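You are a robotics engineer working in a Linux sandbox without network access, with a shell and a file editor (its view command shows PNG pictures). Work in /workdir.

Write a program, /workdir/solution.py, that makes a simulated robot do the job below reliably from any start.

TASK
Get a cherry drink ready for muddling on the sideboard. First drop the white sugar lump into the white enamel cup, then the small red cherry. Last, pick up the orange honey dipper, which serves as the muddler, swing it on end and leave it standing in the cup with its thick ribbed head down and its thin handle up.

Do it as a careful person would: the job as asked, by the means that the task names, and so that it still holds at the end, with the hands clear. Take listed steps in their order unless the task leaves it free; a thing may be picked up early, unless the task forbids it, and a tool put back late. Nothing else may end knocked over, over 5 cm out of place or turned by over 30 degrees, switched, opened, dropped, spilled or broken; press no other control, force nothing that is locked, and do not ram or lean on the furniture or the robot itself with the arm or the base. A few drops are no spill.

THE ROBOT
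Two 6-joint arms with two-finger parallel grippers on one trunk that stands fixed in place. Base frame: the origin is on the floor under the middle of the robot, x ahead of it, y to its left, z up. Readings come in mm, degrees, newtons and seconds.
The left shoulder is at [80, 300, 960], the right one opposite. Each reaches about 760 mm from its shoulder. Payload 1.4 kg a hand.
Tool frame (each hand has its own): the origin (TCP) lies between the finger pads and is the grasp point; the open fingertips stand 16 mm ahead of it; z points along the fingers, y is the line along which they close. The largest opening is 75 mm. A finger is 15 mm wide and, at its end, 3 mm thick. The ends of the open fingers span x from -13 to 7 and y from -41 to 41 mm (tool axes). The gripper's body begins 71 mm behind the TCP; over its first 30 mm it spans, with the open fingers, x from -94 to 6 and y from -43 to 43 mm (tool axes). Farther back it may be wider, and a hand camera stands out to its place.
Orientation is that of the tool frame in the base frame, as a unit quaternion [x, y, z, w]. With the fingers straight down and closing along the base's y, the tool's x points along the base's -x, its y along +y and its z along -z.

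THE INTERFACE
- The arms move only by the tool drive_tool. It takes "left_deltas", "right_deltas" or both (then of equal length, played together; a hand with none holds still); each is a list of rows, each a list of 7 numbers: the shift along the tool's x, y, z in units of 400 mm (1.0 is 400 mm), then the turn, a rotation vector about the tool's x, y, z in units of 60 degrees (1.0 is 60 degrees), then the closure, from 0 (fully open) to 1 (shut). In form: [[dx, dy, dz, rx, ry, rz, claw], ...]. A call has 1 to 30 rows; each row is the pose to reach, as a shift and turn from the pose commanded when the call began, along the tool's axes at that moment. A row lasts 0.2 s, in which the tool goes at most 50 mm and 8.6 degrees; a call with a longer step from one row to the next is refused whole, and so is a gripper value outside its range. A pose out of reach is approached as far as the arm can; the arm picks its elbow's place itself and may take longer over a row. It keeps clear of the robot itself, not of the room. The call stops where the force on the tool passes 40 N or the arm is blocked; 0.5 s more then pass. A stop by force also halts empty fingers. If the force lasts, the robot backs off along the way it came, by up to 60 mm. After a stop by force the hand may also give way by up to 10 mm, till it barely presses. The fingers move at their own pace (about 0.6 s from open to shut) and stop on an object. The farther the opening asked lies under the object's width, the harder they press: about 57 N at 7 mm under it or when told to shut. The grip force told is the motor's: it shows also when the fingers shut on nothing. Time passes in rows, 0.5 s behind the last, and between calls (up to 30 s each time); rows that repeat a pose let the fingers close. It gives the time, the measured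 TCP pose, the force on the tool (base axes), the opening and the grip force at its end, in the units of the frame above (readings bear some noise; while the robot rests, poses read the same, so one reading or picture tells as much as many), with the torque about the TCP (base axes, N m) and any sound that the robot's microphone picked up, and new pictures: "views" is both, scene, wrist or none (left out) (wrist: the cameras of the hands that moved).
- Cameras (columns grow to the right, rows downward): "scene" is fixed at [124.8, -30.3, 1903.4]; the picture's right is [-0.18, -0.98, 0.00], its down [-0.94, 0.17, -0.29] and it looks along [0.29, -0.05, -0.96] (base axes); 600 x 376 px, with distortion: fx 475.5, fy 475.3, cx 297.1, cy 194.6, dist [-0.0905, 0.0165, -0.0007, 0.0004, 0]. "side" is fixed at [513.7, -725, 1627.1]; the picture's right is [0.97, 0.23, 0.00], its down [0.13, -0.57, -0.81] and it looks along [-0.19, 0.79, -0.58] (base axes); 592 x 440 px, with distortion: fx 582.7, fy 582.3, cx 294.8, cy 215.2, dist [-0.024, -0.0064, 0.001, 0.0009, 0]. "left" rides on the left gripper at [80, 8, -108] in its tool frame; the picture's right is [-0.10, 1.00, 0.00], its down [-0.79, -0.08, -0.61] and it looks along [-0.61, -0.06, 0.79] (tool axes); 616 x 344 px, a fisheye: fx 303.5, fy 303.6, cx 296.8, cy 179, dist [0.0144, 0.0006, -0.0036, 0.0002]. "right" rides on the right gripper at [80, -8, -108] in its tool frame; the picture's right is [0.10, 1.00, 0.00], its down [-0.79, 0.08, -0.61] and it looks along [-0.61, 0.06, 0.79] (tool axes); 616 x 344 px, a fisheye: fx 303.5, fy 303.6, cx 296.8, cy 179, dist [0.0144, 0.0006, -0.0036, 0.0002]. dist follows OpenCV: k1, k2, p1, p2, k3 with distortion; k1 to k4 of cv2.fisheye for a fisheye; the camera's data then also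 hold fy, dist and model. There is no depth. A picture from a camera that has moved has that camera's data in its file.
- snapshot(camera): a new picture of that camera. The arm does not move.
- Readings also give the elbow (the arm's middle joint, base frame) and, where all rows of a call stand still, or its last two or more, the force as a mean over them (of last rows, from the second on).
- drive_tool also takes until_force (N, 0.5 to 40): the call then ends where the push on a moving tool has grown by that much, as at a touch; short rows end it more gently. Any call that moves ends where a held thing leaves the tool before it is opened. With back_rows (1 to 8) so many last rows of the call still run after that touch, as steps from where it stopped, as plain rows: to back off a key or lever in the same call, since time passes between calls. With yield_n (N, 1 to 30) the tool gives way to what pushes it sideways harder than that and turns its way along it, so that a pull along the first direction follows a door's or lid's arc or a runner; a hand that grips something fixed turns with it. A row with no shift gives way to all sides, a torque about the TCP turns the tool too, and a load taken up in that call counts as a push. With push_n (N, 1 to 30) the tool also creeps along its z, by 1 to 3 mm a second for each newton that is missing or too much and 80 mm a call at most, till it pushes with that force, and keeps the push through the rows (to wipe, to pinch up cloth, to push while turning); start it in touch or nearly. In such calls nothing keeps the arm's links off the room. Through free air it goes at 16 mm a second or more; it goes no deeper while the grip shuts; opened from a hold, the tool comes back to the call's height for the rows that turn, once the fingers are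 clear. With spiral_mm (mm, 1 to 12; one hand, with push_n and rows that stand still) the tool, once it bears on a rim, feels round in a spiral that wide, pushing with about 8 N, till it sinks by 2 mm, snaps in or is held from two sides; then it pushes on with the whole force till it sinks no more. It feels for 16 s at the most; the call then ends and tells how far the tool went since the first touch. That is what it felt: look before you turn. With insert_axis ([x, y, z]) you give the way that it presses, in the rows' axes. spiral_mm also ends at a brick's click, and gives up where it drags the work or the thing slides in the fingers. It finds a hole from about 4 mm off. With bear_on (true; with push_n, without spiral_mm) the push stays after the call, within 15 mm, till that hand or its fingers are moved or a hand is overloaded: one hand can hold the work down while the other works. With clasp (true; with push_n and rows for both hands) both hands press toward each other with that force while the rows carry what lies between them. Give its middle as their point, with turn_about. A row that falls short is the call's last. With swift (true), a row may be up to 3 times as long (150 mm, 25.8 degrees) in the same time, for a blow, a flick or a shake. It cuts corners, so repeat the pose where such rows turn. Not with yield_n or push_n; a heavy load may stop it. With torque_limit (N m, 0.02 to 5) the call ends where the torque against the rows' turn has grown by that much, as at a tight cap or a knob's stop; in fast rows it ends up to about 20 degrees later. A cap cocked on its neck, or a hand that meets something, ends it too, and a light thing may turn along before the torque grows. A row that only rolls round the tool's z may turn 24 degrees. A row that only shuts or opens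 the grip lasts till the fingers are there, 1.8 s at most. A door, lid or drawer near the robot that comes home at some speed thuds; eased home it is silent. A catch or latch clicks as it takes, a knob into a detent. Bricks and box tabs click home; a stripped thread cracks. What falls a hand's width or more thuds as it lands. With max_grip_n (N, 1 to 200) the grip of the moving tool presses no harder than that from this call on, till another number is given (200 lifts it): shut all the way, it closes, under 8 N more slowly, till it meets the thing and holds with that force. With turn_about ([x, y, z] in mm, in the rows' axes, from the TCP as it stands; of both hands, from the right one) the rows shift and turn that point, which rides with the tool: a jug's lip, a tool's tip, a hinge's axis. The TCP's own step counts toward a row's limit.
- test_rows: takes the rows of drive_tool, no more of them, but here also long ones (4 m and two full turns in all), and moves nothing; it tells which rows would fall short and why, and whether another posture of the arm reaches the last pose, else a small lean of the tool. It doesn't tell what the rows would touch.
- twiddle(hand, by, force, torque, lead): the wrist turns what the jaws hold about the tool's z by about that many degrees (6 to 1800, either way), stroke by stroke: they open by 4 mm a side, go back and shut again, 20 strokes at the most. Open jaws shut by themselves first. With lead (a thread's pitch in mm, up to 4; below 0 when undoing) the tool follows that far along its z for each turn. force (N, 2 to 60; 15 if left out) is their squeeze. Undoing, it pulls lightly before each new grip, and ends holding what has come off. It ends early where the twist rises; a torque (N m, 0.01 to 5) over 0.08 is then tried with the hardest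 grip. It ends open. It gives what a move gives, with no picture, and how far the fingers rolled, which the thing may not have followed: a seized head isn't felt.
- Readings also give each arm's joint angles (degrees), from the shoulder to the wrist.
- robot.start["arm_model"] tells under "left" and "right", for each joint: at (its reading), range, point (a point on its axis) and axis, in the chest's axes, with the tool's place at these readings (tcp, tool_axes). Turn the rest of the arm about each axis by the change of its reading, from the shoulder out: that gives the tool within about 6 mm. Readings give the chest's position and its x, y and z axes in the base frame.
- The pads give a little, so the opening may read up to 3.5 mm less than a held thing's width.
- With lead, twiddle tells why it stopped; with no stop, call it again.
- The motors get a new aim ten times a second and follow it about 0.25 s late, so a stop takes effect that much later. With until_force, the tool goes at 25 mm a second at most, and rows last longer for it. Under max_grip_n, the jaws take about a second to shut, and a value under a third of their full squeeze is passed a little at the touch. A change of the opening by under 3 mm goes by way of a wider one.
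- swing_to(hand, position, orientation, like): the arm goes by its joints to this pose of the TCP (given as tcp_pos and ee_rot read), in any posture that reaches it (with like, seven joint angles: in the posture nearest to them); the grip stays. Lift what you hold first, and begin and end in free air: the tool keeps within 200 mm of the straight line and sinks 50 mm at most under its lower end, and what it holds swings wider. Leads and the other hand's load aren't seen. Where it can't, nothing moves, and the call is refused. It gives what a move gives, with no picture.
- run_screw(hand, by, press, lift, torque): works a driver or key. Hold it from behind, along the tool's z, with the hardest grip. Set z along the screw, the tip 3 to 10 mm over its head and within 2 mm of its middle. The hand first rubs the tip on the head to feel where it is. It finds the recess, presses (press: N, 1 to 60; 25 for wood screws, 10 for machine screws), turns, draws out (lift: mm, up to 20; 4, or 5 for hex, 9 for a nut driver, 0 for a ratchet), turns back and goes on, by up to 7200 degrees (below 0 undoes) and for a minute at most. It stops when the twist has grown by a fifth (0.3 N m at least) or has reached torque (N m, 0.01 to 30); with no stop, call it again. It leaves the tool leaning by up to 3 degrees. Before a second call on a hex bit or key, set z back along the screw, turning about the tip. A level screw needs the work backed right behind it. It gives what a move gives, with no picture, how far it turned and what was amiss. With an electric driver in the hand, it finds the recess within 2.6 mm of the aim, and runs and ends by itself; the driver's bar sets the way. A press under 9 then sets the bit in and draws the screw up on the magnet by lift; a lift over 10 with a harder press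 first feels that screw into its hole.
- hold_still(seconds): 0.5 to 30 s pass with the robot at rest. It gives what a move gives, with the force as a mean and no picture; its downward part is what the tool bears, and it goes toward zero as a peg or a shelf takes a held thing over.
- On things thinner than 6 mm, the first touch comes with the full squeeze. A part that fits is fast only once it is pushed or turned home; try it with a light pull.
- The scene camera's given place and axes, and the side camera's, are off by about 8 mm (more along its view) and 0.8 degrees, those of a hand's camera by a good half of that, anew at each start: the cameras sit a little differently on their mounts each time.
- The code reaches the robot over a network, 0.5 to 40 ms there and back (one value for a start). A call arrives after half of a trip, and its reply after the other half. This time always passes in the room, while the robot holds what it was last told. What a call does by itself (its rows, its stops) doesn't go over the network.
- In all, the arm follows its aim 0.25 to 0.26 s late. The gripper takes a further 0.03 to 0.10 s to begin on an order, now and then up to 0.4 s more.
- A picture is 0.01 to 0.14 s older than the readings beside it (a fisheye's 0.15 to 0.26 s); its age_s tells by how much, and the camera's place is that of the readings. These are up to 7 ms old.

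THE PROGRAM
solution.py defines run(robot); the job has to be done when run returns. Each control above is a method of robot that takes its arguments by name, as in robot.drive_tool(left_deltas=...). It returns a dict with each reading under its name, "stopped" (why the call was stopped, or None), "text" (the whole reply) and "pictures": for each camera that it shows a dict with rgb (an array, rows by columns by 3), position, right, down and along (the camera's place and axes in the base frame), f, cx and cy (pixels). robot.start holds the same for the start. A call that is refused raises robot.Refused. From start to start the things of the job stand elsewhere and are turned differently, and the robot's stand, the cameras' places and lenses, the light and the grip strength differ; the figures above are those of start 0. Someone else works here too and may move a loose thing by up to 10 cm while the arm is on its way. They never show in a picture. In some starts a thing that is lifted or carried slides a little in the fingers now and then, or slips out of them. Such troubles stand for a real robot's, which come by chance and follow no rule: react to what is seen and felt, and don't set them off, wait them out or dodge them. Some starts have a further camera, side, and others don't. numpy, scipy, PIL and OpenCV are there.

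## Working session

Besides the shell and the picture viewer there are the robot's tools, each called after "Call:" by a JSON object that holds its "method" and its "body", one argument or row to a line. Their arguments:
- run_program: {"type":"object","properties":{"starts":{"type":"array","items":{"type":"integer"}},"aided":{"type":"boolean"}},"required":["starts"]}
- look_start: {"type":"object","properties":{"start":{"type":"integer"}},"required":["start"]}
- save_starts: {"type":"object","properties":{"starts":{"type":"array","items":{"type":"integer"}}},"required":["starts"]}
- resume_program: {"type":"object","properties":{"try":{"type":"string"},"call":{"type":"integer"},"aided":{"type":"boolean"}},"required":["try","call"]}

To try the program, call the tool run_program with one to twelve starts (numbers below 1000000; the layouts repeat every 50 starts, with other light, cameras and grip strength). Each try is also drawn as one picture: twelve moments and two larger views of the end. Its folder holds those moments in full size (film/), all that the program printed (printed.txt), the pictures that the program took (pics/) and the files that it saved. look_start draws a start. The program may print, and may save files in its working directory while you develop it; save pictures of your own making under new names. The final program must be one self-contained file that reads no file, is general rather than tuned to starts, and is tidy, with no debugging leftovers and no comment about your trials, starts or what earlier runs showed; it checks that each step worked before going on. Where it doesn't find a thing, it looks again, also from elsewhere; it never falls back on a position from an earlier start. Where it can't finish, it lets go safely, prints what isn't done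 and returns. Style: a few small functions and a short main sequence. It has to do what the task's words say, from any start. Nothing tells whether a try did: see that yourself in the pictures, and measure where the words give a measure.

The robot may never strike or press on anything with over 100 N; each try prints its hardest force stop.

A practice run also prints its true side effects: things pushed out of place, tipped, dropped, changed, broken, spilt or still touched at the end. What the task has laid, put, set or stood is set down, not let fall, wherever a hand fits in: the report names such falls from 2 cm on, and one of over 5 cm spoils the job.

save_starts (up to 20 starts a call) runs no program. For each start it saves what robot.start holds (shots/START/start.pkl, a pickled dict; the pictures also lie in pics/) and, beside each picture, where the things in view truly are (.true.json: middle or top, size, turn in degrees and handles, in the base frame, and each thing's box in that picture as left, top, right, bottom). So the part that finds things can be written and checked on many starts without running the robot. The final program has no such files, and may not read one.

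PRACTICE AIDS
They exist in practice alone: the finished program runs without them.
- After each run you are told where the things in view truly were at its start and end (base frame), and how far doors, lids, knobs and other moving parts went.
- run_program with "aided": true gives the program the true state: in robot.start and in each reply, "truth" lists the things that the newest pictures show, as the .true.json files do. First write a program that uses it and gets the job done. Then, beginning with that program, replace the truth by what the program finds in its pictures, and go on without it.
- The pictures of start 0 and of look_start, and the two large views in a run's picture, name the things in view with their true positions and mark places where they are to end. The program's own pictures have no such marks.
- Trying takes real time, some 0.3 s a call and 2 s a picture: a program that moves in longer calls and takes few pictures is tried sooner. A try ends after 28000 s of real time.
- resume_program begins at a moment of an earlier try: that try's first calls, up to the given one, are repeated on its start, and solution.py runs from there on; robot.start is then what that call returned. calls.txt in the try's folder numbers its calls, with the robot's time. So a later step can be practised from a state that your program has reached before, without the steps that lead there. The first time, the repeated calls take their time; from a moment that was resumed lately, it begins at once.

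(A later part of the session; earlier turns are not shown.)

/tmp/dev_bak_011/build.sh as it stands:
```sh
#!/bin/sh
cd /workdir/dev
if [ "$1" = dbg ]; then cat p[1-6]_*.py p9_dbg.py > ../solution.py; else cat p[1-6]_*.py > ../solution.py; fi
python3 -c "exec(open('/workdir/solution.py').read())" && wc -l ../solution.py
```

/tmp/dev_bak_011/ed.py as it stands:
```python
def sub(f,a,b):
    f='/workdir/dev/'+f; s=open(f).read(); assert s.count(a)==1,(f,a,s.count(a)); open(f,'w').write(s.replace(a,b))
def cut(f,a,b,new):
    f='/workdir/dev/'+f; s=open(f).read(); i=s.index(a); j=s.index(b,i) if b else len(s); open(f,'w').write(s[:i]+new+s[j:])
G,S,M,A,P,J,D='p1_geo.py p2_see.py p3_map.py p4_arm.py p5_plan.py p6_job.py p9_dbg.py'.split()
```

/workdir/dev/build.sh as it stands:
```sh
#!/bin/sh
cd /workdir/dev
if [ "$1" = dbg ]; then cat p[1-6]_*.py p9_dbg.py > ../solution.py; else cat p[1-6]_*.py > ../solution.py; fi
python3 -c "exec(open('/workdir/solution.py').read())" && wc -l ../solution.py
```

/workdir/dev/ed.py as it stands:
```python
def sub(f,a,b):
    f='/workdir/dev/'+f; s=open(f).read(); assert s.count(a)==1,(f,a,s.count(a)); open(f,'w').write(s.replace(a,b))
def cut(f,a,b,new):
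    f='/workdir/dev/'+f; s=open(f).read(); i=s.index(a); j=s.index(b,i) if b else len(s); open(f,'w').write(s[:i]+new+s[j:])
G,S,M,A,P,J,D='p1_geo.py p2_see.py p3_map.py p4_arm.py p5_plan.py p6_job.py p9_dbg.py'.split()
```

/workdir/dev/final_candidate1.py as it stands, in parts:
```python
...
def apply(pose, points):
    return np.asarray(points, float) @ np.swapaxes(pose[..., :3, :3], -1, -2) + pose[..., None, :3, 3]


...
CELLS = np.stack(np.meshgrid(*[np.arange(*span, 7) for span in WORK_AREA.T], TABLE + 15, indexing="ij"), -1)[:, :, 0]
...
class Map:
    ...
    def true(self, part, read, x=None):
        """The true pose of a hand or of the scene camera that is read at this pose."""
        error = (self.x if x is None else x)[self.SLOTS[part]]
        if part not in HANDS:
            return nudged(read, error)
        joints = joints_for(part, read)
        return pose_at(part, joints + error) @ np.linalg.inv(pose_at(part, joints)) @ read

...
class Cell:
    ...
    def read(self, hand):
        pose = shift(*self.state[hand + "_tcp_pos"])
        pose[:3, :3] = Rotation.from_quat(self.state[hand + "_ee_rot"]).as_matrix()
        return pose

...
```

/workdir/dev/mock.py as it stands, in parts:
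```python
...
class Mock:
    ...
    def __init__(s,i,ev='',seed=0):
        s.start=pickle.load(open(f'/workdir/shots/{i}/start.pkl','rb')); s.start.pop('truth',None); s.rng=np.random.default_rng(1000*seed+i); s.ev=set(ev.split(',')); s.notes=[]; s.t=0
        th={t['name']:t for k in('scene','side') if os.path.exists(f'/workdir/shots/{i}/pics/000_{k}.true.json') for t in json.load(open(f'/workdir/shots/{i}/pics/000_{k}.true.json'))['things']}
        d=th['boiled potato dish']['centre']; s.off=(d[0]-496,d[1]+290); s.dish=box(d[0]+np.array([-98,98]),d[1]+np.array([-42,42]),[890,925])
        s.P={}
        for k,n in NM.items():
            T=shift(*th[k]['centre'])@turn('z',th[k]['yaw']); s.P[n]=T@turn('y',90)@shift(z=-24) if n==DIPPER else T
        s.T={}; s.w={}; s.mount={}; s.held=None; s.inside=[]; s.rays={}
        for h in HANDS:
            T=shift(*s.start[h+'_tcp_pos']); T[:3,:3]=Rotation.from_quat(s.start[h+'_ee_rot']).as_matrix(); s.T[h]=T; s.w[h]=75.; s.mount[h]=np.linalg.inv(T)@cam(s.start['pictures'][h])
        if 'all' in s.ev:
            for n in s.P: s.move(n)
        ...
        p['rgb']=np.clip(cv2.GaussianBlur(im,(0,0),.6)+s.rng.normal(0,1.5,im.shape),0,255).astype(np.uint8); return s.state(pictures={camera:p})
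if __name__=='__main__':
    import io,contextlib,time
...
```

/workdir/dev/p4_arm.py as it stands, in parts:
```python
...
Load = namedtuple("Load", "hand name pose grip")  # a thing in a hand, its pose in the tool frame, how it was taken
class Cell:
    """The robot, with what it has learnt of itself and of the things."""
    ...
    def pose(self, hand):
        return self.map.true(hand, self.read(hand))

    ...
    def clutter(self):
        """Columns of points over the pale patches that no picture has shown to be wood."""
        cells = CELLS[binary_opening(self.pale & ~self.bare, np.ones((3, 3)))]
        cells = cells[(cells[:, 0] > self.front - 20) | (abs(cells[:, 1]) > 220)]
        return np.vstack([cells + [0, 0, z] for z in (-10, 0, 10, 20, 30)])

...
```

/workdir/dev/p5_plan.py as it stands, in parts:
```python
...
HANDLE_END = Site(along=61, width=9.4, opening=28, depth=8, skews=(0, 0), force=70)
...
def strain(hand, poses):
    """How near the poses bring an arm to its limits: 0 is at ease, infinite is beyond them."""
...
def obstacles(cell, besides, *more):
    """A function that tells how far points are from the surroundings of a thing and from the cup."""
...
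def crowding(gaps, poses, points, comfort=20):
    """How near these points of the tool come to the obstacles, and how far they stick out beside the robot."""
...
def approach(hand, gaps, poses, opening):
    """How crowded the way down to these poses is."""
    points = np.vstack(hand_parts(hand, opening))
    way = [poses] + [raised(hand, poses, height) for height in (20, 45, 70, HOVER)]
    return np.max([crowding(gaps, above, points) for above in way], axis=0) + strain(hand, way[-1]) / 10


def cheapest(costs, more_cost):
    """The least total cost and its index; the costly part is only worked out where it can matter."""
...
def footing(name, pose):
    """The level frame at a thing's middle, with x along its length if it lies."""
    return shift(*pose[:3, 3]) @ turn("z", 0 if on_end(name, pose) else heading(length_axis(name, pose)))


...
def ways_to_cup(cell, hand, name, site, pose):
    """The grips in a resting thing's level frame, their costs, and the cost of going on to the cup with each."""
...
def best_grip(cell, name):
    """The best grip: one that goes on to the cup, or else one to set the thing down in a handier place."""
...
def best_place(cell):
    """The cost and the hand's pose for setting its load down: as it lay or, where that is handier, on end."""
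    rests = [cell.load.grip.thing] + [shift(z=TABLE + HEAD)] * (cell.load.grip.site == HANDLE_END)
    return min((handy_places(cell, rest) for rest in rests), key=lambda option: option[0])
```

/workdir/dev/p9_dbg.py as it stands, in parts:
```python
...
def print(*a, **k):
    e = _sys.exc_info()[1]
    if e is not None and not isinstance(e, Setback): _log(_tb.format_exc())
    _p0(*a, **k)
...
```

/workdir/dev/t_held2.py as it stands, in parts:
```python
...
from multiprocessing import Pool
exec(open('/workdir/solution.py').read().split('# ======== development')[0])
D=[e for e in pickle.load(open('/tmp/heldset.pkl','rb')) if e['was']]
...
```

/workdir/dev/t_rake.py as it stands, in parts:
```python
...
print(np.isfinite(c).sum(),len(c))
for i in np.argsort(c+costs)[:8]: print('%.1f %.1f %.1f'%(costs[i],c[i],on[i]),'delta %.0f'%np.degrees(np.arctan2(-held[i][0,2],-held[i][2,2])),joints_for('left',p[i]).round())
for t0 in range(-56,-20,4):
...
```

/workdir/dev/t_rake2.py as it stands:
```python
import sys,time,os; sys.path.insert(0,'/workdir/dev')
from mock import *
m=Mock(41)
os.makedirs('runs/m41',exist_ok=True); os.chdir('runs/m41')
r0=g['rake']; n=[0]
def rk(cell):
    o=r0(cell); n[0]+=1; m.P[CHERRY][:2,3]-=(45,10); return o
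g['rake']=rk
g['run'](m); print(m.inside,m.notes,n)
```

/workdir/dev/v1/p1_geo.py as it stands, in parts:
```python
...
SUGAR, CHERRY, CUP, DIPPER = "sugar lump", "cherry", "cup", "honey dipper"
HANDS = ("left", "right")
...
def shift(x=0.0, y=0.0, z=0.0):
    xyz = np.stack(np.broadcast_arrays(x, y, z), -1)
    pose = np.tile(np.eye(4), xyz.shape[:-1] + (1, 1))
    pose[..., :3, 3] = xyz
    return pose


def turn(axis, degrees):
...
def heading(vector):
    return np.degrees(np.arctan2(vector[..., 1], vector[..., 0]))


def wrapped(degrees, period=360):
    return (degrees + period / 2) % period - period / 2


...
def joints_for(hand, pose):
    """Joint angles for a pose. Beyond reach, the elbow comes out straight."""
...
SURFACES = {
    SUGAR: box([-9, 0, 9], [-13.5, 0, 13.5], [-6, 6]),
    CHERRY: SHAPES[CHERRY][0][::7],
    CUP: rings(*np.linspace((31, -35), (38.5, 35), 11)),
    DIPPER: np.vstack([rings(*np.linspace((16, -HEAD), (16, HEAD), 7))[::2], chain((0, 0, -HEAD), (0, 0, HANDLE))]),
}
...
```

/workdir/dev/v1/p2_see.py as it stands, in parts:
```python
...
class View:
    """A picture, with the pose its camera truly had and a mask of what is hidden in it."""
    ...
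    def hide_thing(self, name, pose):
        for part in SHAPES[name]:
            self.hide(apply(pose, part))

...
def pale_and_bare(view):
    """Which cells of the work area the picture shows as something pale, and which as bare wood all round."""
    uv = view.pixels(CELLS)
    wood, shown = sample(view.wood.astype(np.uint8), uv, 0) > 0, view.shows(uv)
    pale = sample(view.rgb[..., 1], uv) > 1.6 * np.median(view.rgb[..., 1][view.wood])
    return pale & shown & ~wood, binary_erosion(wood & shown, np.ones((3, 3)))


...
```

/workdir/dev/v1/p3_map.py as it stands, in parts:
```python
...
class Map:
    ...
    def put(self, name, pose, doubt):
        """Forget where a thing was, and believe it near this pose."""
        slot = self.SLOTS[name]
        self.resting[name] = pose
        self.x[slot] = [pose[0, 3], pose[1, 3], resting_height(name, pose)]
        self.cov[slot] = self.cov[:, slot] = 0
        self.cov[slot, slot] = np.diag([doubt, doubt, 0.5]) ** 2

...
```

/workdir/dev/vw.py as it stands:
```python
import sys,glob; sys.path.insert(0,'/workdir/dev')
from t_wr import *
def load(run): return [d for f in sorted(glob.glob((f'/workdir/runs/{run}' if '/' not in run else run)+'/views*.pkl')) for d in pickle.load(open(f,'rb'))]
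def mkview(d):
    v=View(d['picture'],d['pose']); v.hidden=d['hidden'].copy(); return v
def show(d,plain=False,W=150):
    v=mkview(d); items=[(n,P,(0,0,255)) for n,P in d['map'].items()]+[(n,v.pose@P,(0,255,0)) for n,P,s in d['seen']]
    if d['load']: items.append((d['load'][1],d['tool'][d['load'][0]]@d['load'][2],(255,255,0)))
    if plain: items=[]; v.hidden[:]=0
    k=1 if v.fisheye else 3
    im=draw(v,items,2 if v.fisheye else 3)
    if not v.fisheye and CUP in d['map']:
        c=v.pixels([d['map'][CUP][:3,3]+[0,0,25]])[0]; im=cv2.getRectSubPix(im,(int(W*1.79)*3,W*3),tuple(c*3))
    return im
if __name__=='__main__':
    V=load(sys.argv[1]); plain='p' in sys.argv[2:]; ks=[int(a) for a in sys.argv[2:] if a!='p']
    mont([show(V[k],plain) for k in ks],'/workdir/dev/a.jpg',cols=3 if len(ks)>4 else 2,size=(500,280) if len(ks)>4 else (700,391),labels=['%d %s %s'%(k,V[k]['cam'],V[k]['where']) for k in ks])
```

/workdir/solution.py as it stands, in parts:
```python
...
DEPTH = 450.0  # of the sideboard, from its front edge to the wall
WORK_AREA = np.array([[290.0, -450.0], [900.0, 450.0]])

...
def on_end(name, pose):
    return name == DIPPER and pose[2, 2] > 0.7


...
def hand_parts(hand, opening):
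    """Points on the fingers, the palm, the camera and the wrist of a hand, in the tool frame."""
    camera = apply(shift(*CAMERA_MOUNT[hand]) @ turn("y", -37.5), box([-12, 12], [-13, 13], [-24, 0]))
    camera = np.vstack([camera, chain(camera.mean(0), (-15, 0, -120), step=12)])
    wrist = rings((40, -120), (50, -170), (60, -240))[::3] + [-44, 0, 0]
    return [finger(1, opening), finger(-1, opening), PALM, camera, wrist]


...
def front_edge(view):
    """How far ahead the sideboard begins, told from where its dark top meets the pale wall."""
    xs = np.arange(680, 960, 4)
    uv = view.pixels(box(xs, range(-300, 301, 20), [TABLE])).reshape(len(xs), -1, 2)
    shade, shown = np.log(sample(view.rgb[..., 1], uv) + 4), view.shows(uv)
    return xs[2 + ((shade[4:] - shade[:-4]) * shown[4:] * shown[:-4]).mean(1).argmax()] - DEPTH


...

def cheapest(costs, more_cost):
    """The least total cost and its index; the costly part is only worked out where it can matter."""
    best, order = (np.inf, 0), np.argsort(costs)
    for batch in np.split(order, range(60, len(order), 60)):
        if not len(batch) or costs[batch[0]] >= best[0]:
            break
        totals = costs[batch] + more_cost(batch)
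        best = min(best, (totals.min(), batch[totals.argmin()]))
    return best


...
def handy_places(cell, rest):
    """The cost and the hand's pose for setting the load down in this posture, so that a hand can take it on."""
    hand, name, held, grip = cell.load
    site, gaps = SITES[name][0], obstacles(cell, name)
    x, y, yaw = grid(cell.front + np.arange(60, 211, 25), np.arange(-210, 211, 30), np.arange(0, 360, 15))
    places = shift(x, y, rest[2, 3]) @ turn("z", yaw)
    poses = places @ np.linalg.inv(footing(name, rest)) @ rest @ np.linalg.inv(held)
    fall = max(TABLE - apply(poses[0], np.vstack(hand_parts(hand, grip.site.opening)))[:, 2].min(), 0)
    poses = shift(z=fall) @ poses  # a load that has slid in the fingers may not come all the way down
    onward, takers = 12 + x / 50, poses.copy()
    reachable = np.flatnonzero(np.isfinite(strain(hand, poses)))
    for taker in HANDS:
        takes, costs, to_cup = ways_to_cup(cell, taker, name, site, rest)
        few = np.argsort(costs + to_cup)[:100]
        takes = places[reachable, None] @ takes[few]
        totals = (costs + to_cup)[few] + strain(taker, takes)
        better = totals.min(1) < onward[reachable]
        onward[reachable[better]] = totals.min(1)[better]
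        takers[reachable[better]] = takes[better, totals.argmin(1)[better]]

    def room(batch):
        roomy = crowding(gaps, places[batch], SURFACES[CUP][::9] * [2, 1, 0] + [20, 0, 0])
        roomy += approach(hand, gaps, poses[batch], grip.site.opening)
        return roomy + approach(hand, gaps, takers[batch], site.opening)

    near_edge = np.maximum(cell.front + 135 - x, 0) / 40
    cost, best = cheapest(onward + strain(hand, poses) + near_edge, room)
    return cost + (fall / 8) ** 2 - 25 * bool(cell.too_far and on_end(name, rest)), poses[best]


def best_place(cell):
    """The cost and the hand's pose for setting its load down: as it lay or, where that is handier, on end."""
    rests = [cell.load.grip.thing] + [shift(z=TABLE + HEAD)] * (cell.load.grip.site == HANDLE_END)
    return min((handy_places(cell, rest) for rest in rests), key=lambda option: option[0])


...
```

```bash
cd /workdir && sh dev/build.sh && python3 - <<'E'
import sys,time; sys.path.insert(0,'/workdir/dev')
from mock import *
m=Mock(0); cell=Cell(m); cell.front=498
cell.map.put(CUP,shift(539,-72),1)
rest=shift(600,100,906)@turn('y',90)
for hand in HANDS:
  takes,costs,on=ways_to_cup(cell,hand,DIPPER,HANDLE_END,rest)
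  held=np.linalg.inv(footing(DIPPER,rest)@takes)@rest
  dl=np.degrees(np.arctan2(-held[:,0,2],-held[:,2,2]))
  print(hand,'delta->onward',{int(round(d)):round(float(on[np.round(dl)==round(d)].min()),1) for d in np.unique(np.round(dl)) if np.isfinite(on[np.round(dl)==round(d)].min())})
  if hand=='left': continue
  for r in range(440,660,20):
    yaw=np.arange(0,360,10); P=shift(60+r,-300,906)@turn('z',yaw)
    T=costs+on+strain(hand,P[:,None]@takes); i,j=np.unravel_index(T.argmin(),T.shape)
    print(r,'%.1f'%T.min(),'yaw',yaw[i],'ok yaws',yaw[T.min(1)<14],'delta %.0f'%dl[j],joints_for(hand,P[i]@takes[j]).round(),'grip %.1f on %.1f'%(costs[j],on[j]))
E
```

```text
1468 ../solution.py
left delta->onward {58: 0.7, 62: 0.0, 66: 0.0, 70: 0.0, 74: 0.0, 78: 0.0, 82: 6.0}
right delta->onward {-62: 12.0, -58: 6.3, -54: 5.1, -50: 3.9, -46: 5.6, -42: 10.0, -38: 13.0, -36: 14.6, 58: 0.0, 62: 0.0, 66: 0.0, 70: 0.0, 74: 0.0, 78: 0.0, 82: 6.0}
440 0.7 yaw 110 ok yaws [ 40  50  60  70  80  90 100 110 120 130 140 150 160 170 180 190 200 210
 220 230 240 250 260 270 280 290 300 310 320] delta 70 [ 21.  34.  68.  78.  20. -89.] grip 0.6 on 0.1
460 0.7 yaw 250 ok yaws [ 40  50  60  70  80  90 100 110 120 130 140 150 160 170 180 190 200 210
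 220 230 240 250 260 270 280 290 300 310 320] delta 70 [-20.  34.  69.  72. -20.  90.] grip 0.6 on 0.1
480 0.7 yaw 250 ok yaws [ 50  60  70  80  90 100 110 120 130 140 150 160 170 180 190 200 210 220
 230 240 250 260 270 280 290 300 310] delta 70 [-19.  38.  62.  75. -20.  91.] grip 0.6 on 0.1
500 0.7 yaw 250 ok yaws [ 50  60  70  80  90 100 110 120 130 140 150 160 170 180 190 200 210 220
 230 240 250 260 270 280 290 300 310] delta 70 [-18.  43.  54.  78. -20.  92.] grip 0.6 on 0.1
520 0.8 yaw 110 ok yaws [ 60  70  80  90 100 110 120 130 140 150 160 170 180 190 200 210 220 230
 240 250 260 270 280 290 300] delta 70 [ 17.  43.  54.  72.  20. -93.] grip 0.8 on 0.0
540 0.8 yaw 110 ok yaws [ 60  70  80  90 100 110 120 130 140 150 160 170 180 190 200 210 220 230
 240 250 260 270 280 290 300] delta 70 [ 17.  48.  45.  76.  19. -94.] grip 0.8 on 0.0
560 1.0 yaw 250 ok yaws [ 70  80  90 100 110 120 130 140 150 160 170 180 190 200 210 220 230 240
 250 260 270 280 290] delta 70 [-16.  48.  46.  70. -19.  94.] grip 1.0 on 0.0
580 1.1 yaw 250 ok yaws [ 70  80  90 100 110 120 130 140 150 160 170 180 190 200 210 220 230 240
 250 260 270 280 290] delta 70 [-15.  55.  34.  75. -19.  95.] grip 1.0 on 0.0
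600 1.3 yaw 110 ok yaws [ 80  90 100 110 120 130 140 150 160 170 180 190 200 210 220 230 240 250
 260 270 280] delta 74 [ 14.  54.  34.  70.  14. -96.] grip 1.1 on 0.1
620 1.6 yaw 110 ok yaws [ 90 100 110 120 130 140 150 160 170 180 190 200 210 220 230 240 250 260
 270] delta 74 [ 13.  55.  35.  63.  13. -96.] grip 1.5 on 0.0
640 2.1 yaw 120 ok yaws [ 90 100 110 120 130 140 150 160 170 180 190 200 210 220 230 240 250 260
 270] delta 70 [  12.   59.   28.   69.   13. -107.] grip 1.2 on 0.0
```

```bash
cd /workdir && sed -i 's/s.off=(d\[0\]-496,/s.off=(d[0]-446,/' dev/mock.py && sh dev/build.sh dbg && python3 dev/t_rake2.py; grep -E 'PLAN|SETB|CPU' runs/m41/log.txt | uniq | head -8; grep FRONT runs/m41/log.txt | tr '\n' ' '; python3 dev/vw.py 035_start41 21 24 27 30 2>&1 | tail -3; grep -E 'view2[0-9]|view3[0-3]' runs/035_start41/log.txt | cut -c1-150
```

```text
1550 ../solution.py
['sugar lump', 'cherry', 'honey dipper'] ['sug in r10 z955', 'set z903 t0', 'set z911 t90', 'HIT che', 'set z913 t90', 'set z912 t89', 'che in r12 z965', 'HIT cup', 'hon in r15 z896 t0'] [3]
PLAN sugar lump left direct 0 22 cost 2.7 tilt 48 bank 0 (-6 57 33 44 15 14)
PLAN sugar lump left direct 0 22 cost 2.8 tilt 48 bank 0 (-6 58 31 45 15 14)
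PLAN honey dipper right relay 0 31 cost 8.3 tilt 12 bank 10 (12 47 39 78 3 52)
PLAN honey dipper right relay 0 31 cost 8.3 tilt 12 bank 10 (12 48 37 79 3 52)
PLAN honey dipper right direct 61 9.4 cost 12.6 tilt -12 bank 25 (-4 56 30 79 -24 56)
PLAN honey dipper left direct 61 9.4 cost 5.2 tilt 72 bank 0 (-29 46 55 6 -8 -3)
PLAN honey dipper left direct 61 9.4 cost 0.6 tilt 76 bank 0 (-10 42 66 -4 -10 -3)
PLAN cherry left direct 0 22 cost 2.9 tilt 52 bank 0 (-22 58 34 36 7 5)
FRONT 498.0 FRONT 498.0 FRONT 498.0 FRONT 498.0 FRONT 498.0 FRONT 498.0 #71 view20 right look<bring_in<take_hold T: | Rcup e0.9 s0.99 | Rche e1.6 s0.95
#75 view21 right look<bring_in<take_hold T: | Rcup e1.7 s1.00 | Rhon e1.5 s0.80 | Rche e1.2 s0.95
#78 view22 scene look<take_hold<pick_up T:
#80 view23 right look<take_hold<pick_up T: side(-1.0 0.0) | Scup e0.6 s1.00 | Sche e10.2 s0.45 | Rcup e2.1 s0.95 | Rhon e1.2 s0.73 | Rche e1.4 s1.00
#84 view24 right look<take_hold<pick_up T: | Rcup e0.4 s0.98 | Rhon e1.4 s0.73 | Rche e1.1 s1.00
#87 view25 right look<take_hold<pick_up T: | Rcup e0.2 s0.92 | Rhon e1.3 s0.66 | Rche e0.5 s1.00
#91 view26 right look<take_hold<pick_up T: | Rcup e0.1 s0.93 | Rhon e0.7 s0.66 | Rche e0.4 s0.86
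#99 view27 scene look<carry_to_place<set_down T:hon(551 -204 1015 10 994)
#101 view28 left look<carry_to_place<set_down T:
#103 view29 right look<carry_to_place<set_down T: side(-1.0 0.0) | Scup e0.6 s1.00 | Sche e4.2 s0.70 | Lcup e4.0 s1.00 | Lche e1.6 s0.95 | Rcup e1.4 s
#114 view30 scene look<search<draw_nearer T:hon(574 -190 906 0 890)
#116 view31 left look<search<draw_nearer T:
#118 view32 right look<search<draw_nearer T: side(-1.0 0.0) | Scup e0.5 s1.00 | Shon e1.5 s1.00 | Sche e7.0 s0.90 | Lcup e1.4 s1.00 | Lche e1.1 s1.00 
#121 view33 scene look<take_hold<pick_up T:
#729 view200 right look<carry_to_place<set_down T: | HELD was ang -27.9 grip(-3 0 9) foot(-16 -174 1046) | HELD fit ang -30.9 grip(-4 0 10) foot(-16 -
#739 view201 scene look<search<draw_nearer T:hon(588 -200 906 0 890)
#741 view202 left look<search<draw_nearer T:
#743 view203 right look<search<draw_nearer T: side(-1.0 0.0) | Scup e0.2 s1.00 | Shon e6.1 s0.97 | Sche e1.4 s0.85 | Lcup e0.1 s1.00 | Lche e0.3 s0.95
#746 view204 scene look<take_hold<pick_up T:
#748 view205 right look<take_hold<pick_up T: side(-1.0 0.0) | Scup e0.1 s1.00 | Sche e1.5 s0.55 | Rhon e2.2 s0.71
#751 view206 right look<take_hold<pick_up T: | Rhon e0.3 s0.72
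#754 view207 right look<take_hold<pick_up T: | Rhon e0.5 s0.66
#757 view208 right look<take_hold<pick_up T: | Rhon e1.1 s0.75
#766 view209 scene look<carry_to_place<set_down T:hon(536 -193 1003 15 983)
#768 view210 left look<carry_to_place<set_down T:
#770 view211 right look<carry_to_place<set_down T: side(-1.0 0.0) | Scup e0.1 s1.00 | Sche e1.4 s0.60 | Lcup e1.4 s1.00 | Lche e1.5 s1.00
#782 view212 scene look<search<draw_nearer T:hon(563 -192 906 0 890)
#784 view213 left look<search<draw_nearer T:
#786 view214 right look<search<draw_nearer T: side(-1.0 0.0) | Scup e0.2 s1.00 | Shon e1.7 s1.00 | Sche e1.1 s0.70 | Lcup e1.3 s1.00 | Lhon e1.9 s0.92
#789 view215 scene look<take_hold<pick_up T:
#791 view216 right look<take_hold<pick_up T: side(-1.0 0.0) | Scup e0.1 s1.00 | Sche e1.1 s0.70
#794 view217 right look<take_hold<pick_up T: | Rhon e2.3 s0.75
#800 view218 right look<take_hold<pick_up T: | Rhon e0.8 s0.74
#804 view219 right look<take_hold<pick_up T: | Rhon e0.2 s0.67
#815 view220 scene look<carry_to_place<set_down T:hon(544 -195 1002 11 980)
#817 view221 left look<carry_to_place<set_down T:
#819 view222 right look<carry_to_place<set_down T: side(-1.0 0.0) | Scup e0.1 s1.00 | Sche e1.2 s0.70 | Lcup e1.9 s1.00 | Lche e1.9 s0.90 | Rcup e0.8 
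#831 view223 scene look<search<draw_nearer T:hon(570 -198 906 0 890)
#833 view224 left look<search<draw_nearer T:
#835 view225 right look<search<draw_nearer T: side(-1.0 0.0) | Scup e0.3 s1.00 | Shon e1.2 s1.00 | Sche e1.6 s0.60 | Lcup e1.2 s1.00 | Lhon e5.6 s0.92
#838 view226 scene look<take_hold<pick_up T:
#840 view227 right look<take_hold<pick_up T: side(-1.0 0.0) | Scup e0.1 s1.00 | Sche e1.0 s0.65 | Rhon e3.3 s0.70 | Rcup e2.9 s0.91 | Rche e2.4 s0.95
#843 view228 right look<take_hold<pick_up T: | Rhon e1.0 s0.80 | Rche e1.4 s0.95
#846 view229 right look<take_hold<pick_up T: | Rhon e1.2 s0.72 | Rche e1.2 s0.90
#849 view230 right look<take_hold<pick_up T: | Rhon e1.2 s0.64 | Rche e1.2 s0.90
#857 view231 scene look<carry_to_place<set_down T:hon(572 -207 1004 3 986)
#859 view232 left look<carry_to_place<set_down T:
#861 view233 right look<carry_to_place<set_down T: side(-1.0 0.0) | Scup e0.0 s1.00 | Sche e2.6 s0.50 | Lcup e3.2 s1.00 | Lche e2.0 s1.00 | Rcup e2.0 
```

```bash
cd /workdir && sh dev/build.sh >/dev/null && cat > dev/t_place.py <<'E'
import sys,time,glob; sys.path.insert(0,'/workdir/dev')
from mock import *
def state(run,upto,front):
    V=[d for f in sorted(glob.glob(f'/workdir/runs/{run}/views*.pkl'))[:upto//30+1] for d in pickle.load(open(f,'rb'))][:upto+1]
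    cell=Cell(Mock(0)); cell.front=front
    for d in V:
        v=View(d['picture'],d['pose']); v.hidden=d['hidden'].copy()
        for n,P in d['map'].items(): v.hide_thing(n,P)
        for n,P,s in d['seen']: v.hide_thing(n,v.pose@P)
        pale,bare=pale_and_bare(v); cell.pale|=pale&(d['cam']=='scene'); cell.bare|=bare
    for n,P in V[-1]['map'].items(): cell.map.put(n,P,1)
    return cell
def show(p,H,hand): D=p@H; return 'head %s yaw %.0f up %.0f j%s'%(D[:3,3].round(),heading(D[:3,2]),D[2,2],joints_for(hand,p).round())
def chainup(cell,n=6):
    for i in range(n):
        gr=best_grip(cell,DIPPER); H=np.linalg.inv(gr.pose)@gr.thing; cell.tried.append(gr)
        print('grip %.1f'%gr.cost,gr.hand,gr.site.along,gr.site.width,'direct' if gr.direct else 'relay',show(gr.pose,H,gr.hand))
        if gr.direct or np.isinf(gr.cost): return
        cell.load=Load(gr.hand,DIPPER,H,gr); del cell.map.resting[DIPPER]
        t=time.time(); c,p=best_place(cell); print('   place %.1f'%c,show(p,H,gr.hand),'%.1fs'%(time.time()-t))
        cell.map.put(DIPPER,p@H,1); cell.load=None
if __name__=='__main__':
    cell=state('035_start41',26,498)
    c=cell.clutter(); c=c[c[:,2]==c[0,2]]
    print({n:cell.map.pose(n)[:3,3].round() for n in cell.map.resting}, len(c), c.min(0),c.max(0))
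    for y in range(-450,450,30):
        k=c[(c[:,1]>=y)&(c[:,1]<y+30)]
        if len(k): print(y,k[:,0].min(),k[:,0].max(),len(k),end=' | ')
    print(); chainup(cell,3)
E
python3 dev/t_place.py
```

```text
{'cup': array([546., -70., 925.]), 'honey dipper': array([ 560., -169.,  906.]), 'cherry': array([809.,  76., 900.])} 641 [ 325. -422.  895.] [738. 446. 895.]
-450 549.0 731.0 27 | -420 542.0 738.0 115 | -390 542.0 738.0 116 | -360 542.0 738.0 119 | 300 367.0 395.0 18 | 330 374.0 437.0 13 | 360 353.0 465.0 44 | 390 332.0 472.0 95 | 420 325.0 486.0 94 | 
grip 8.3 right 0 31 relay head [ 560. -169.  906.] yaw -38 up 0 j[13. 47. 40. 75.  6. 52.]
   place 25.2 head [ 558. -180.  906.] yaw -15 up 0 j[11. 48. 39. 75. -2. 27.] 0.4s
grip 16.2 right 0 31 relay head [ 558. -180.  906.] yaw -15 up 0 j[11. 43. 48. 67.  0. 28.]
   place 25.1 head [ 558. -210.  906.] yaw -30 up 0 j[ 9. 40. 52. 66.  5. 40.] 0.3s
grip 24.1 right 0 31 relay head [ 558. -210.  906.] yaw -30 up 0 j[11. 41. 52. 66. 12. 40.]
   place 25.0 head [ 583. -210.  906.] yaw -30 up 0 j[11. 48. 39. 71. 12. 40.] 0.4s
```

```bash
cd /workdir && python3 - <<'E'
import sys; sys.path.insert(0,'/workdir/dev')
from t_place import *
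cell=state('035_start41',26,498)
gr=best_grip(cell,DIPPER); H=np.linalg.inv(gr.pose)@gr.thing
del cell.map.resting[DIPPER]; gaps=obstacles(cell,DIPPER)
# where is a direct grip possible at all (ignoring how it gets there)?
print('direct-grip cost by place (best yaw), rows x, cols y')
ys=np.arange(-270,301,45)
print('    ',*['%9d'%y for y in ys])
rest=shift(600,100,906)@turn('y',90)
W={h:ways_to_cup(cell,h,DIPPER,HANDLE_END,rest) for h in HANDS}
for x in (540,560,590,620,650,680):
    row=[]
    for y in ys:
        best=(np.inf,0,'')
        for h in HANDS:
            takes,costs,on=W[h]; few=np.argsort(costs+on)[:100]
            yaw=np.arange(0,360,15); P=(shift(x,y,906)@turn('z',yaw))[:,None]@takes[few]
            T=((costs+on)[few]+strain(h,P)).ravel(); P=P.reshape(-1,4,4)
            c,i=cheapest(np.where(T<15,T,np.inf),lambda b:approach(h,gaps,P[b],28))
            best=min(best,(c,wrapped(yaw[i//100]),h[0]))
        row.append('%4.0f%s%4d'%(best[0],best[2] or ' ',best[1]))
    print(x,*row)
print('yaws the holder can give')
for x,y in ((540,-210),(558,-210),(583,-210),(558,-180),(558,30),(540,-270)):
    yaw=np.arange(-180,180,15); P=shift(x,y,906)@turn('z',yaw)@np.linalg.inv(footing(DIPPER,gr.thing))@gr.pose
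    s=strain('right',P); a=approach('right',gaps,P,60)
    print(x,y,[(int(w),round(float(u),1),round(float(v),1)) for w,u,v in zip(yaw,s,a) if np.isfinite(u)])
E
```

```text
direct-grip cost by place (best yaw), rows x, cols y
          -270      -225      -180      -135       -90       -45         0        45        90       135       180       225       270
540    1r 120    1r 120    2r 135    2r -90    1r -90    1r 135    1l  75    1l-135    1l-135    1l-120    1l-120    1l-120    1l-105
560    1r 120    2r 120    2r 135    2r-105    1r -90    1r 135    1l  75    1l  75    1l-135    1l-120    1l-120    1l-120    1l-105
590    2r 120    3r 135    5r-105    2r-105    1r -90    2r 120    2r 135    1l  90    1l  90    1l-135    1l-120    1l-120    1l-105
620    4r 120    8r 135    8r-105    2r-105    1r -90    2r -90    2l  90    2l  90    1l  90    2l-135    1l-120    1l-120    1l-105
650    2r 120   16r 135   11r-105    2r-105    2r -90    2r -90    3l  90    2l  90    2l  90    2l-135    2l-120    1l-120    1l-120
680    2r 120  inf    0    8r-105    3r-105    3r-105    3r -90    4r 150    3l  90    3l 105    2l-135    2l-120    2l-120    2l-120
yaws the holder can give
540 -210 [(-90, 0.5, 0.1), (-75, 0.0, 0.1), (-60, 0.0, 0.1), (-45, 0.0, 0.1), (-30, 0.0, 0.1), (-15, 0.0, 0.1), (0, 0.0, 0.1), (15, 0.0, 0.1), (30, 0.4, 0.3), (45, 6.5, 1.3)]
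558 -210 [(-90, 0.6, 0.1), (-75, 0.1, 0.1), (-60, 0.0, 0.1), (-45, 0.0, 0.1), (-30, 0.0, 0.1), (-15, 0.0, 0.1), (0, 0.1, 0.1), (15, 0.7, 0.1)]
583 -210 [(-90, 9.3, 0.1), (-75, 0.9, 0.1), (-60, 0.4, 0.1), (-45, 0.3, 0.1), (-30, 0.5, 0.1), (-15, 1.1, 0.1)]
558 -180 [(-90, 1.1, 0.1), (-75, 0.3, 0.1), (-60, 0.0, 0.1), (-45, 0.0, 0.1), (-30, 0.0, 0.1), (-15, 0.0, 0.1), (0, 0.2, 0.1), (15, 1.1, 0.1)]
558 30 []
540 -270 [(-105, 2.2, 1.1), (-90, 0.1, 0.4), (-75, 0.0, 1.3), (-60, 0.0, 1.8), (-45, 0.0, 2.0), (-30, 0.0, 2.3), (-15, 0.0, 2.5), (0, 0.0, 3.2), (15, 0.1, 4.0), (30, 0.6, 4.8), (45, 6.3, 6.1)]
```

```bash
cd /workdir && python3 - <<'E'
import sys; sys.path.insert(0,'/workdir/dev')
from t_place import *
cell=state('035_start41',26,498)
gr=best_grip(cell,DIPPER); H=np.linalg.inv(gr.pose)@gr.thing
del cell.map.resting[DIPPER]; gaps=obstacles(cell,DIPPER)
rest=gr.thing
takes,costs,on=ways_to_cup(cell,'right',DIPPER,HANDLE_END,rest); few=np.argsort(costs+on)[:100]
print('few range',(costs+on)[few[[0,-1]]], np.isfinite(on).sum())
for x,y,yaw in ((558,-210,-90),(558,-180,-90),(558,-210,-75),(558,-180,-75),(540,-210,-90),(583,-210,-75)):
    pl=shift(x,y,906)@turn('z',yaw); P=pl@takes[few]; T=(costs+on)[few]+strain('right',P); a=approach('right',gaps,P,28)
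    i=T.argmin(); j=(T+a).argmin()
    print(x,y,yaw,'roomy %.1f'%crowding(gaps,pl[None],SURFACES[CUP][::9]*[2,1,0]+[20,0,0])[0],'first %.1f %.1f'%(T[i],a[i]),joints_for('right',P[i]).round(),'best %.1f %.1f'%(T[j],a[j]),joints_for('right',P[j]).round())
E
```

```text
few range [0.69140134 6.81682678] 196
558 -210 -90 roomy 0.0 first 0.9 inf [ -8.  48.  45.  80. -21.  82.] best 1.6 9.3 [ -6.  32.  73.  52. -15.  84.]
558 -180 -90 roomy 0.0 first 0.8 inf [ -4.  47.  48.  77. -21.  85.] best 1.6 5.1 [ -2.  31.  74.  50. -13.  88.]
558 -210 -75 roomy 0.0 first 1.2 inf [ -8.  50.  42.  76. -22.  67.] best inf inf [ -6.  73.   0. 115. -19.  67.]
558 -180 -75 roomy 0.0 first 1.2 inf [ -4.  48.  45.  74. -22.  70.] best 8.0 5.9 [ -1.  58.  23.  92. -10.  74.]
540 -210 -90 roomy 0.0 first 0.8 inf [ -8.  43.  54.  76. -21.  81.] best 2.0 8.0 [ -7.  25.  86.  41. -15.  84.]
583 -210 -75 roomy 0.0 first 1.5 inf [ -8.  52.  38.  72. -24.  67.] best inf inf [ -6.  73.   0. 114. -19.  68.]
```

```bash
cd /workdir && nproc && cat > dev/t_chain.py <<'E'
"""planner-only relay chain for the dipper on disturbed layouts. usage: t_chain.py file seeds"""
import sys,time,json,glob,numpy as np,os
os.environ['OMP_NUM_THREADS']=os.environ['OPENBLAS_NUM_THREADS']='1'
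exec(open(sys.argv[1]).read().split('# ======== development')[0])
R=np.load('/workdir/dev/layouts.npy')
YAW={40:7,41:-39,42:149,43:104,44:-67,45:40,46:-16,47:-37,48:-152,49:34}
for k in range(40):
    for f in glob.glob(f'/workdir/shots/{k}/pics/*.true.json'):
        for t in json.load(open(f))['things']:
            if t['name']=='honey dipper': YAW[k]=t['yaw']
import pickle
START=pickle.load(open('/workdir/shots/0/start.pkl','rb'))
class Rb: start=START
def make(k,seed):
    rng=np.random.default_rng(seed*100+k); row=R[k]; off=row[1:3]
    for _ in range(500):
        cup,dip,yaw=row[5:7].copy(),row[9:11].copy(),YAW[k]
        if seed:
            mv=lambda:rng.uniform(50,100)*np.array([np.cos(a:=rng.uniform(0,6.283)),np.sin(a)])
            if seed%3==0: cup+=mv()
            else: dip+=mv(); yaw+=rng.uniform(-180,180)*(seed%3==2)
        D=shift(*dip,906)@turn('z',yaw)@turn('y',90)@shift(z=-24); pts=apply(D,SURFACES[DIPPER])
        if pts[:,0].min()>305+off[0] and cup[0]>335+off[0] and pts[:,1].min()>-240+off[1] and np.linalg.norm(pts[:,:2]-cup,axis=1).min()>45 and pts[:,0].max()<740+off[0]: break
    cell=Cell(Rb); cell.front=297+off[0]
    cell.pale=(abs(CELLS[...,0]-446-off[0])<100)&(abs(CELLS[...,1]+282-off[1])<52)|(abs(CELLS[...,0]-470-off[0])<70)&(abs(CELLS[...,1]+440-off[1])<70)
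    cell.map.put(CUP,shift(*cup),1); cell.map.put(DIPPER,D,1)
    return cell,cup,dip,yaw
def job(a):
    k,seed=a; cell,cup,dip,yaw=make(k,seed); t=time.time(); out='LOOP'; cs=[]
    for i in range(6):
        gr=best_grip(cell,DIPPER); cell.tried.append(gr); cs.append(round(float(gr.cost),1))
        if np.isinf(gr.cost): out='NOGRIP'; break
        if gr.direct: out=str(i); break
        H=np.linalg.inv(gr.pose)@gr.thing; cell.load=Load(gr.hand,DIPPER,H,gr); del cell.map.resting[DIPPER]
        c,p=best_place(cell); cell.map.put(DIPPER,p@H if np.isfinite(c) else gr.thing,1); cell.load=None
    return k,seed,out,cs,time.time()-t,cup.round(),dip.round(),round(wrapped(yaw))
if __name__=='__main__':
    import multiprocessing,collections
    a,b=map(int,sys.argv[2].split('-'))
    res=multiprocessing.Pool().map(job,[(k,s) for s in range(a,b+1) for k in range(50)],1)
    print(collections.Counter(r[2] for r in res),'time mean %.1f max %.1f'%(np.mean([r[4] for r in res]),max(r[4] for r in res)),'last cost mean %.2f'%np.mean([r[3][-1] for r in res if r[2].isdigit()]))
    for r in res:
        if r[2] not in '012': print(r[0],r[1],r[2],r[3],*r[5:])
E
time python3 dev/t_chain.py dev/final_candidate1.py 0-6
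```

```text
2
Counter({'1': 212, '0': 128, 'NOGRIP': 5, 'LOOP': 5}) time mean 1.5 max 6.7 last cost mean 1.91
9 0 NOGRIP [inf] [ 581. -116.] [719. -88.] -25
41 0 LOOP [8.3, 16.1, 24.1, 32.2, 40.1, 48.5] [539. -72.] [ 571. -186.] -39
41 1 LOOP [9.4, 17.5, 24.3, 32.3, 40.3, 49.3] [539. -72.] [ 658. -187.] -39
44 1 NOGRIP [inf] [499. -51.] [ 826. -157.] -67
41 3 LOOP [8.4, 16.1, 24.1, 32.3, 40.3, 49.3] [ 603. -108.] [ 571. -186.] -39
41 4 LOOP [9.4, 17.5, 24.3, 32.3, 40.3, 49.3] [539. -72.] [ 655. -186.] -39
44 4 NOGRIP [inf] [499. -51.] [ 812. -130.] -67
44 5 NOGRIP [inf] [499. -51.] [ 792. -235.] -109
9 6 NOGRIP [inf] [632. -47.] [719. -88.] -25
41 6 LOOP [8.4, 16.2, 24.3, 32.7, 40.3, 48.3] [ 582. -104.] [ 571. -186.] -39
real	4m18.564s
user	7m50.457s
sys	0m35.428s
```

```bash
cd /workdir && python3 - <<'E'
import sys,re
sys.path.insert(0,'/workdir/dev')
from ed import *
sub(P,'''        totals = (costs + to_cup)[few] + strain(taker, takes)
''','''        totals = (costs + to_cup)[few] + strain(taker, takes)
        totals[totals < 25] += crowding(gaps, takes[totals < 25], hand_parts(taker, 0)[3][:8]) / 2  # of its camera
''')
sub(G,'''WORK_AREA = np.array([[290.0, -450.0], [900.0, 450.0]])''','''WORK_AREA = np.array([[290.0, -450.0], [900.0, 450.0]])''')
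sub(S,'''np.arange(680, 960, 4)''','''np.arange(680, 1000, 4)''')
E
sh dev/build.sh && python3 dev/t_place.py | tail -5; python3 - <<'E'
import sys; sys.argv=['x','/workdir/solution.py']
exec(open('/workdir/dev/t_chain.py').read().split("if __name__")[0])
for s in range(0,13):
    r=job((41,s)); print(*r[:4],'%.1fs'%r[4],*r[5:])
E
```

```text
1469 ../solution.py
   place 25.2 head [ 558. -180.  906.] yaw -15 up 0 j[11. 48. 39. 75. -2. 27.] 0.4s
grip 16.2 right 0 31 relay head [ 558. -180.  906.] yaw -15 up 0 j[11. 43. 48. 67.  0. 28.]
   place 25.1 head [ 558. -210.  906.] yaw -30 up 0 j[ 9. 40. 52. 66.  5. 40.] 0.3s
grip 24.1 right 0 31 relay head [ 558. -210.  906.] yaw -30 up 0 j[11. 41. 52. 66. 12. 40.]
   place 25.0 head [ 583. -210.  906.] yaw -30 up 0 j[11. 48. 39. 71. 12. 40.] 0.3s
41 0 LOOP [8.3, 16.1, 24.1, 32.2, 40.1, 48.5] 5.8s [539. -72.] [ 571. -186.] -39
41 1 LOOP [9.4, 17.5, 24.3, 32.3, 40.3, 49.3] 5.8s [539. -72.] [ 658. -187.] -39
41 2 0 [1.7] 0.7s [539. -72.] [ 592. -263.] 108
41 3 LOOP [8.4, 16.1, 24.1, 32.3, 40.3, 49.3] 5.8s [ 603. -108.] [ 571. -186.] -39
41 4 LOOP [9.4, 17.5, 24.3, 32.3, 40.3, 49.3] 5.0s [539. -72.] [ 655. -186.] -39
41 5 0 [6.1] 0.5s [539. -72.] [ 644. -214.] -142
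41 6 LOOP [8.4, 16.2, 24.3, 32.7, 40.3, 48.3] 5.8s [ 582. -104.] [ 571. -186.] -39
41 7 LOOP [8.2, 16.1, 24.3, 32.2, 40.1, 48.3] 4.9s [539. -72.] [ 591. -246.] -39
41 8 0 [5.4] 0.5s [539. -72.] [ 610. -149.] -129
41 9 2 [8.2, 16.1, 3.2] 2.3s [612. -87.] [ 571. -186.] -39
41 10 LOOP [8.1, 16.1, 24.2, 32.1, 40.5, 48.3] 5.1s [539. -72.] [ 562. -249.] -39
41 11 0 [5.4] 0.6s [539. -72.] [ 639. -129.] -120
41 12 1 [8.2, 9.6] 1.4s [590.  -3.] [ 571. -186.] -39
```

```bash
cd /workdir && python3 - <<'E'
import sys,re
sys.path.insert(0,'/workdir/dev')
from ed import *
f=P if P.startswith('/') else '/workdir/dev/'+P
s=open(f).read()
a=s.index('    onward, takers = 12 + x / 50'); b=s.index('def best_place(')
s=s[:a]+'''    costs = strain(hand, poses) + np.maximum(cell.front + 135 - x, 0) / 40 + (fall / 8) ** 2
    near = np.flatnonzero(np.isfinite(costs))
    costs[near] += crowding(gaps, places[near], SURFACES[CUP][::9] * [2, 1, 0] + [20, 0, 0])
    costs[near] += approach(hand, gaps, poses[near], grip.site.opening)
    best = min(zip(costs + 12 + x / 50, range(len(x))))  # if no hand can take it on from anywhere, merely nearer
    for taker in HANDS:
        takes, take_costs, onward = ways_to_cup(cell, taker, name, site, rest)
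        few = np.argsort(take_costs + onward)[:100]
        takes = (places[near, None] @ takes[few]).reshape(-1, 4, 4)
        totals = (costs[near, None] + (take_costs + onward)[few]).ravel() + strain(taker, takes)
        cost, pair = cheapest(totals, lambda batch: approach(taker, gaps, takes[batch], site.opening), best[0])
        if cost < best[0]:
            best = cost, near[pair // len(few)]
    return best[0] - 25 * bool(cell.too_far and on_end(name, rest)), poses[best[1]]


'''+s[b:]
open(f,'w').write(s)
sub(P,'''def cheapest(costs, more_cost):
    """The least total cost and its index; the costly part is only worked out where it can matter."""
    best, order = (np.inf, 0), np.argsort(costs)
''','''def cheapest(costs, more_cost, limit=np.inf):
    """The least total cost under a limit, and its index; the costly part is only worked out where it can matter."""
    best, order = (limit, 0), np.argsort(costs)
''')
E
sh dev/build.sh && python3 dev/t_place.py | tail -3; python3 - <<'E'
import sys; sys.argv=['x','/workdir/solution.py']
exec(open('/workdir/dev/t_chain.py').read().split("if __name__")[0])
for s in range(0,13):
    r=job((41,s)); print(*r[:4],'%.1fs'%r[4],*r[5:])
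E
```

```text
1463 ../solution.py
grip 8.3 right 0 31 relay head [ 560. -169.  906.] yaw -38 up 0 j[13. 47. 40. 75.  6. 52.]
   place 9.7 head [ 558. -180.  906.] yaw -90 up 0 j[ 15.  52.  31.  92.  18. 106.] 0.3s
grip 6.6 right 61 9.4 direct head [ 558. -180.  906.] yaw -90 up 0 j[ -2.  31.  74.  50. -13.  88.]
41 0 1 [8.3, 7.1] 1.5s [539. -72.] [ 571. -186.] -39
41 1 2 [9.4, 16.4, 7.7] 2.3s [539. -72.] [ 658. -187.] -39
41 2 0 [1.7] 0.6s [539. -72.] [ 592. -263.] 108
41 3 1 [8.4, 7.1] 2.0s [ 603. -108.] [ 571. -186.] -39
41 4 2 [9.4, 16.4, 7.7] 2.3s [539. -72.] [ 655. -186.] -39
41 5 0 [6.1] 0.5s [539. -72.] [ 644. -214.] -142
41 6 1 [8.4, 13.2] 2.2s [ 582. -104.] [ 571. -186.] -39
41 7 5 [8.2, 16.2, 24.4, 33.2, 41.5, 3.0] 4.8s [539. -72.] [ 591. -246.] -39
41 8 0 [5.4] 0.5s [539. -72.] [ 610. -149.] -129
41 9 2 [8.2, 16.2, 4.8] 2.2s [612. -87.] [ 571. -186.] -39
41 10 LOOP [8.1, 16.1, 24.2, 32.4, 41.2, 49.5] 5.1s [539. -72.] [ 562. -249.] -39
41 11 0 [5.4] 0.6s [539. -72.] [ 639. -129.] -120
41 12 1 [8.2, 9.6] 1.3s [590.  -3.] [ 571. -186.] -39
```

```bash
cd /workdir && sh dev/build.sh dbg && python3 dev/t_rake2.py; grep -E 'PLAN|SETB|CPU' runs/m41/log.txt | uniq | tail -8
```

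```text
1545 ../solution.py
['sugar lump', 'cherry', 'honey dipper'] ['sug in r10 z955', 'set z903 t0', 'set z915 t90', 'HIT che', 'set z913 t90', 'set z912 t88', 'che in r11 z965', 'HIT cup', 'hon in r16 z896 t2'] [4]
PLAN honey dipper right relay 0 31 cost 8.3 tilt 12 bank 10 (12 48 37 79 3 52)
PLAN honey dipper right direct 61 9.4 cost 6.7 tilt -12 bank 25 (-2 30 75 50 -13 88)
PLAN honey dipper left direct 61 9.4 cost 5.0 tilt 72 bank 0 (-31 55 40 13 -1 -0)
PLAN honey dipper left direct 61 9.4 cost 0.6 tilt 76 bank 0 (-26 48 55 4 -35 -10)
PLAN honey dipper left direct 61 9.4 cost 0.3 tilt 76 bank 0 (-33 58 38 9 -22 -6)
PLAN cherry left direct 0 22 cost 2.6 tilt 48 bank 0 (-22 52 42 40 17 16)
PLAN honey dipper left direct 61 9.4 cost 0.0 tilt 68 bank 0 (-20 52 42 18 -9 -4)
CPU 47
```

Call:
{"method": "resume_program", "body": {
  "try": "033_start41",
  "call": 83,
  "aided": true
}}

```text
start 41: the program ran to its end; ended at 607 s after 531 calls; force stops 0; side effects: none; picture: runs/036_start41/film.png
truly, at the start (base frame, mm): sugar lump middle [697.0, 198.0, 896.0], turned 67.0 degrees; enamel cup middle [539.0, -72.0, 925.0], turned -76.0 degrees; cherry middle [804.0, 71.0, 900.0], turned -78.0 degrees; honey dipper middle [571.0, -186.0, 906.0], turned -39.0 degrees; boiled potato middle [586.0, -390.0, 913.0], turned 72.0 degrees; boiled potato dish middle [646.0, -390.0, 902.0], turned -90.0 degrees; boiled potato middle [646.0, -390.0, 913.0], turned 99.0 degrees; right sideboard drawer middle [638.0, -370.0, 774.0], slid to 0.0 (shut 0.0, open 256.0); left sideboard drawer middle [638.0, 170.0, 774.0], slid to 0.0 (shut 0.0, open 256.0); boiled potato middle [706.0, -390.0, 913.0], turned 81.0 degrees; ricer saucer middle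 [663.0, -540.0, 910.0], turned -90.0 degrees; potato ricer middle [679.0, -540.0, 983.0], turned -90.0 degrees
truly, at the end (base frame, mm): enamel cup middle [547.0, -78.0, 925.0], turned -78.0 degrees; cherry middle [530.0, -82.0, 904.0], turned 13.0 degrees; honey dipper middle [558.0, -78.0, 956.0], turned 59.0 degrees; boiled potato middle [586.0, -390.0, 913.0], turned 72.0 degrees; boiled potato middle [646.0, -390.0, 913.0], turned 99.0 degrees; boiled potato dish middle [646.0, -390.0, 902.0], turned -90.0 degrees
truly, parts that move: right sideboard drawer slides from 0 (shut) to 256 (open) mm: 0 at the start, 0 to 0 on the way, 0 at the end; left sideboard drawer slides from 0 (shut) to 256 (open) mm: 0 at the start, 0 to 0 on the way, 0 at the end; bay leaf drawer slides from 0 (shut) to 98 (open) mm: 0 at the start, 0 to 0 on the way, 0 at the end; nutmeg drawer slides from 0 (shut) to 98 (open) mm: 0 at the start, 0 to 0 on the way, 0 at the end; cinnamon drawer slides from 0 (shut) to 98 (open) mm: 0 at the start, 0 to 0 on the way, 0 at the end; potato ricer lever turns from 0 (shut) to 98 (open) degrees: 98 at the start, 98 to 98 on the way, 98 at the end; star anise drawer slides from 0 (shut) to 98 (open) mm: 0 at the start, 0 to 0 on the way, 0 at the end; vanilla drawer slides from 0 (shut) to 98 (open) mm: 0 at the start, 0 to 0 on the way, 0 at the end
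Trying again: the honey dipper is not where it was.
Trying again: the honey dipper is not where it was.
Trying again: the honey dipper is not over the cherry.
Trying again: the honey dipper is not where it was.
```

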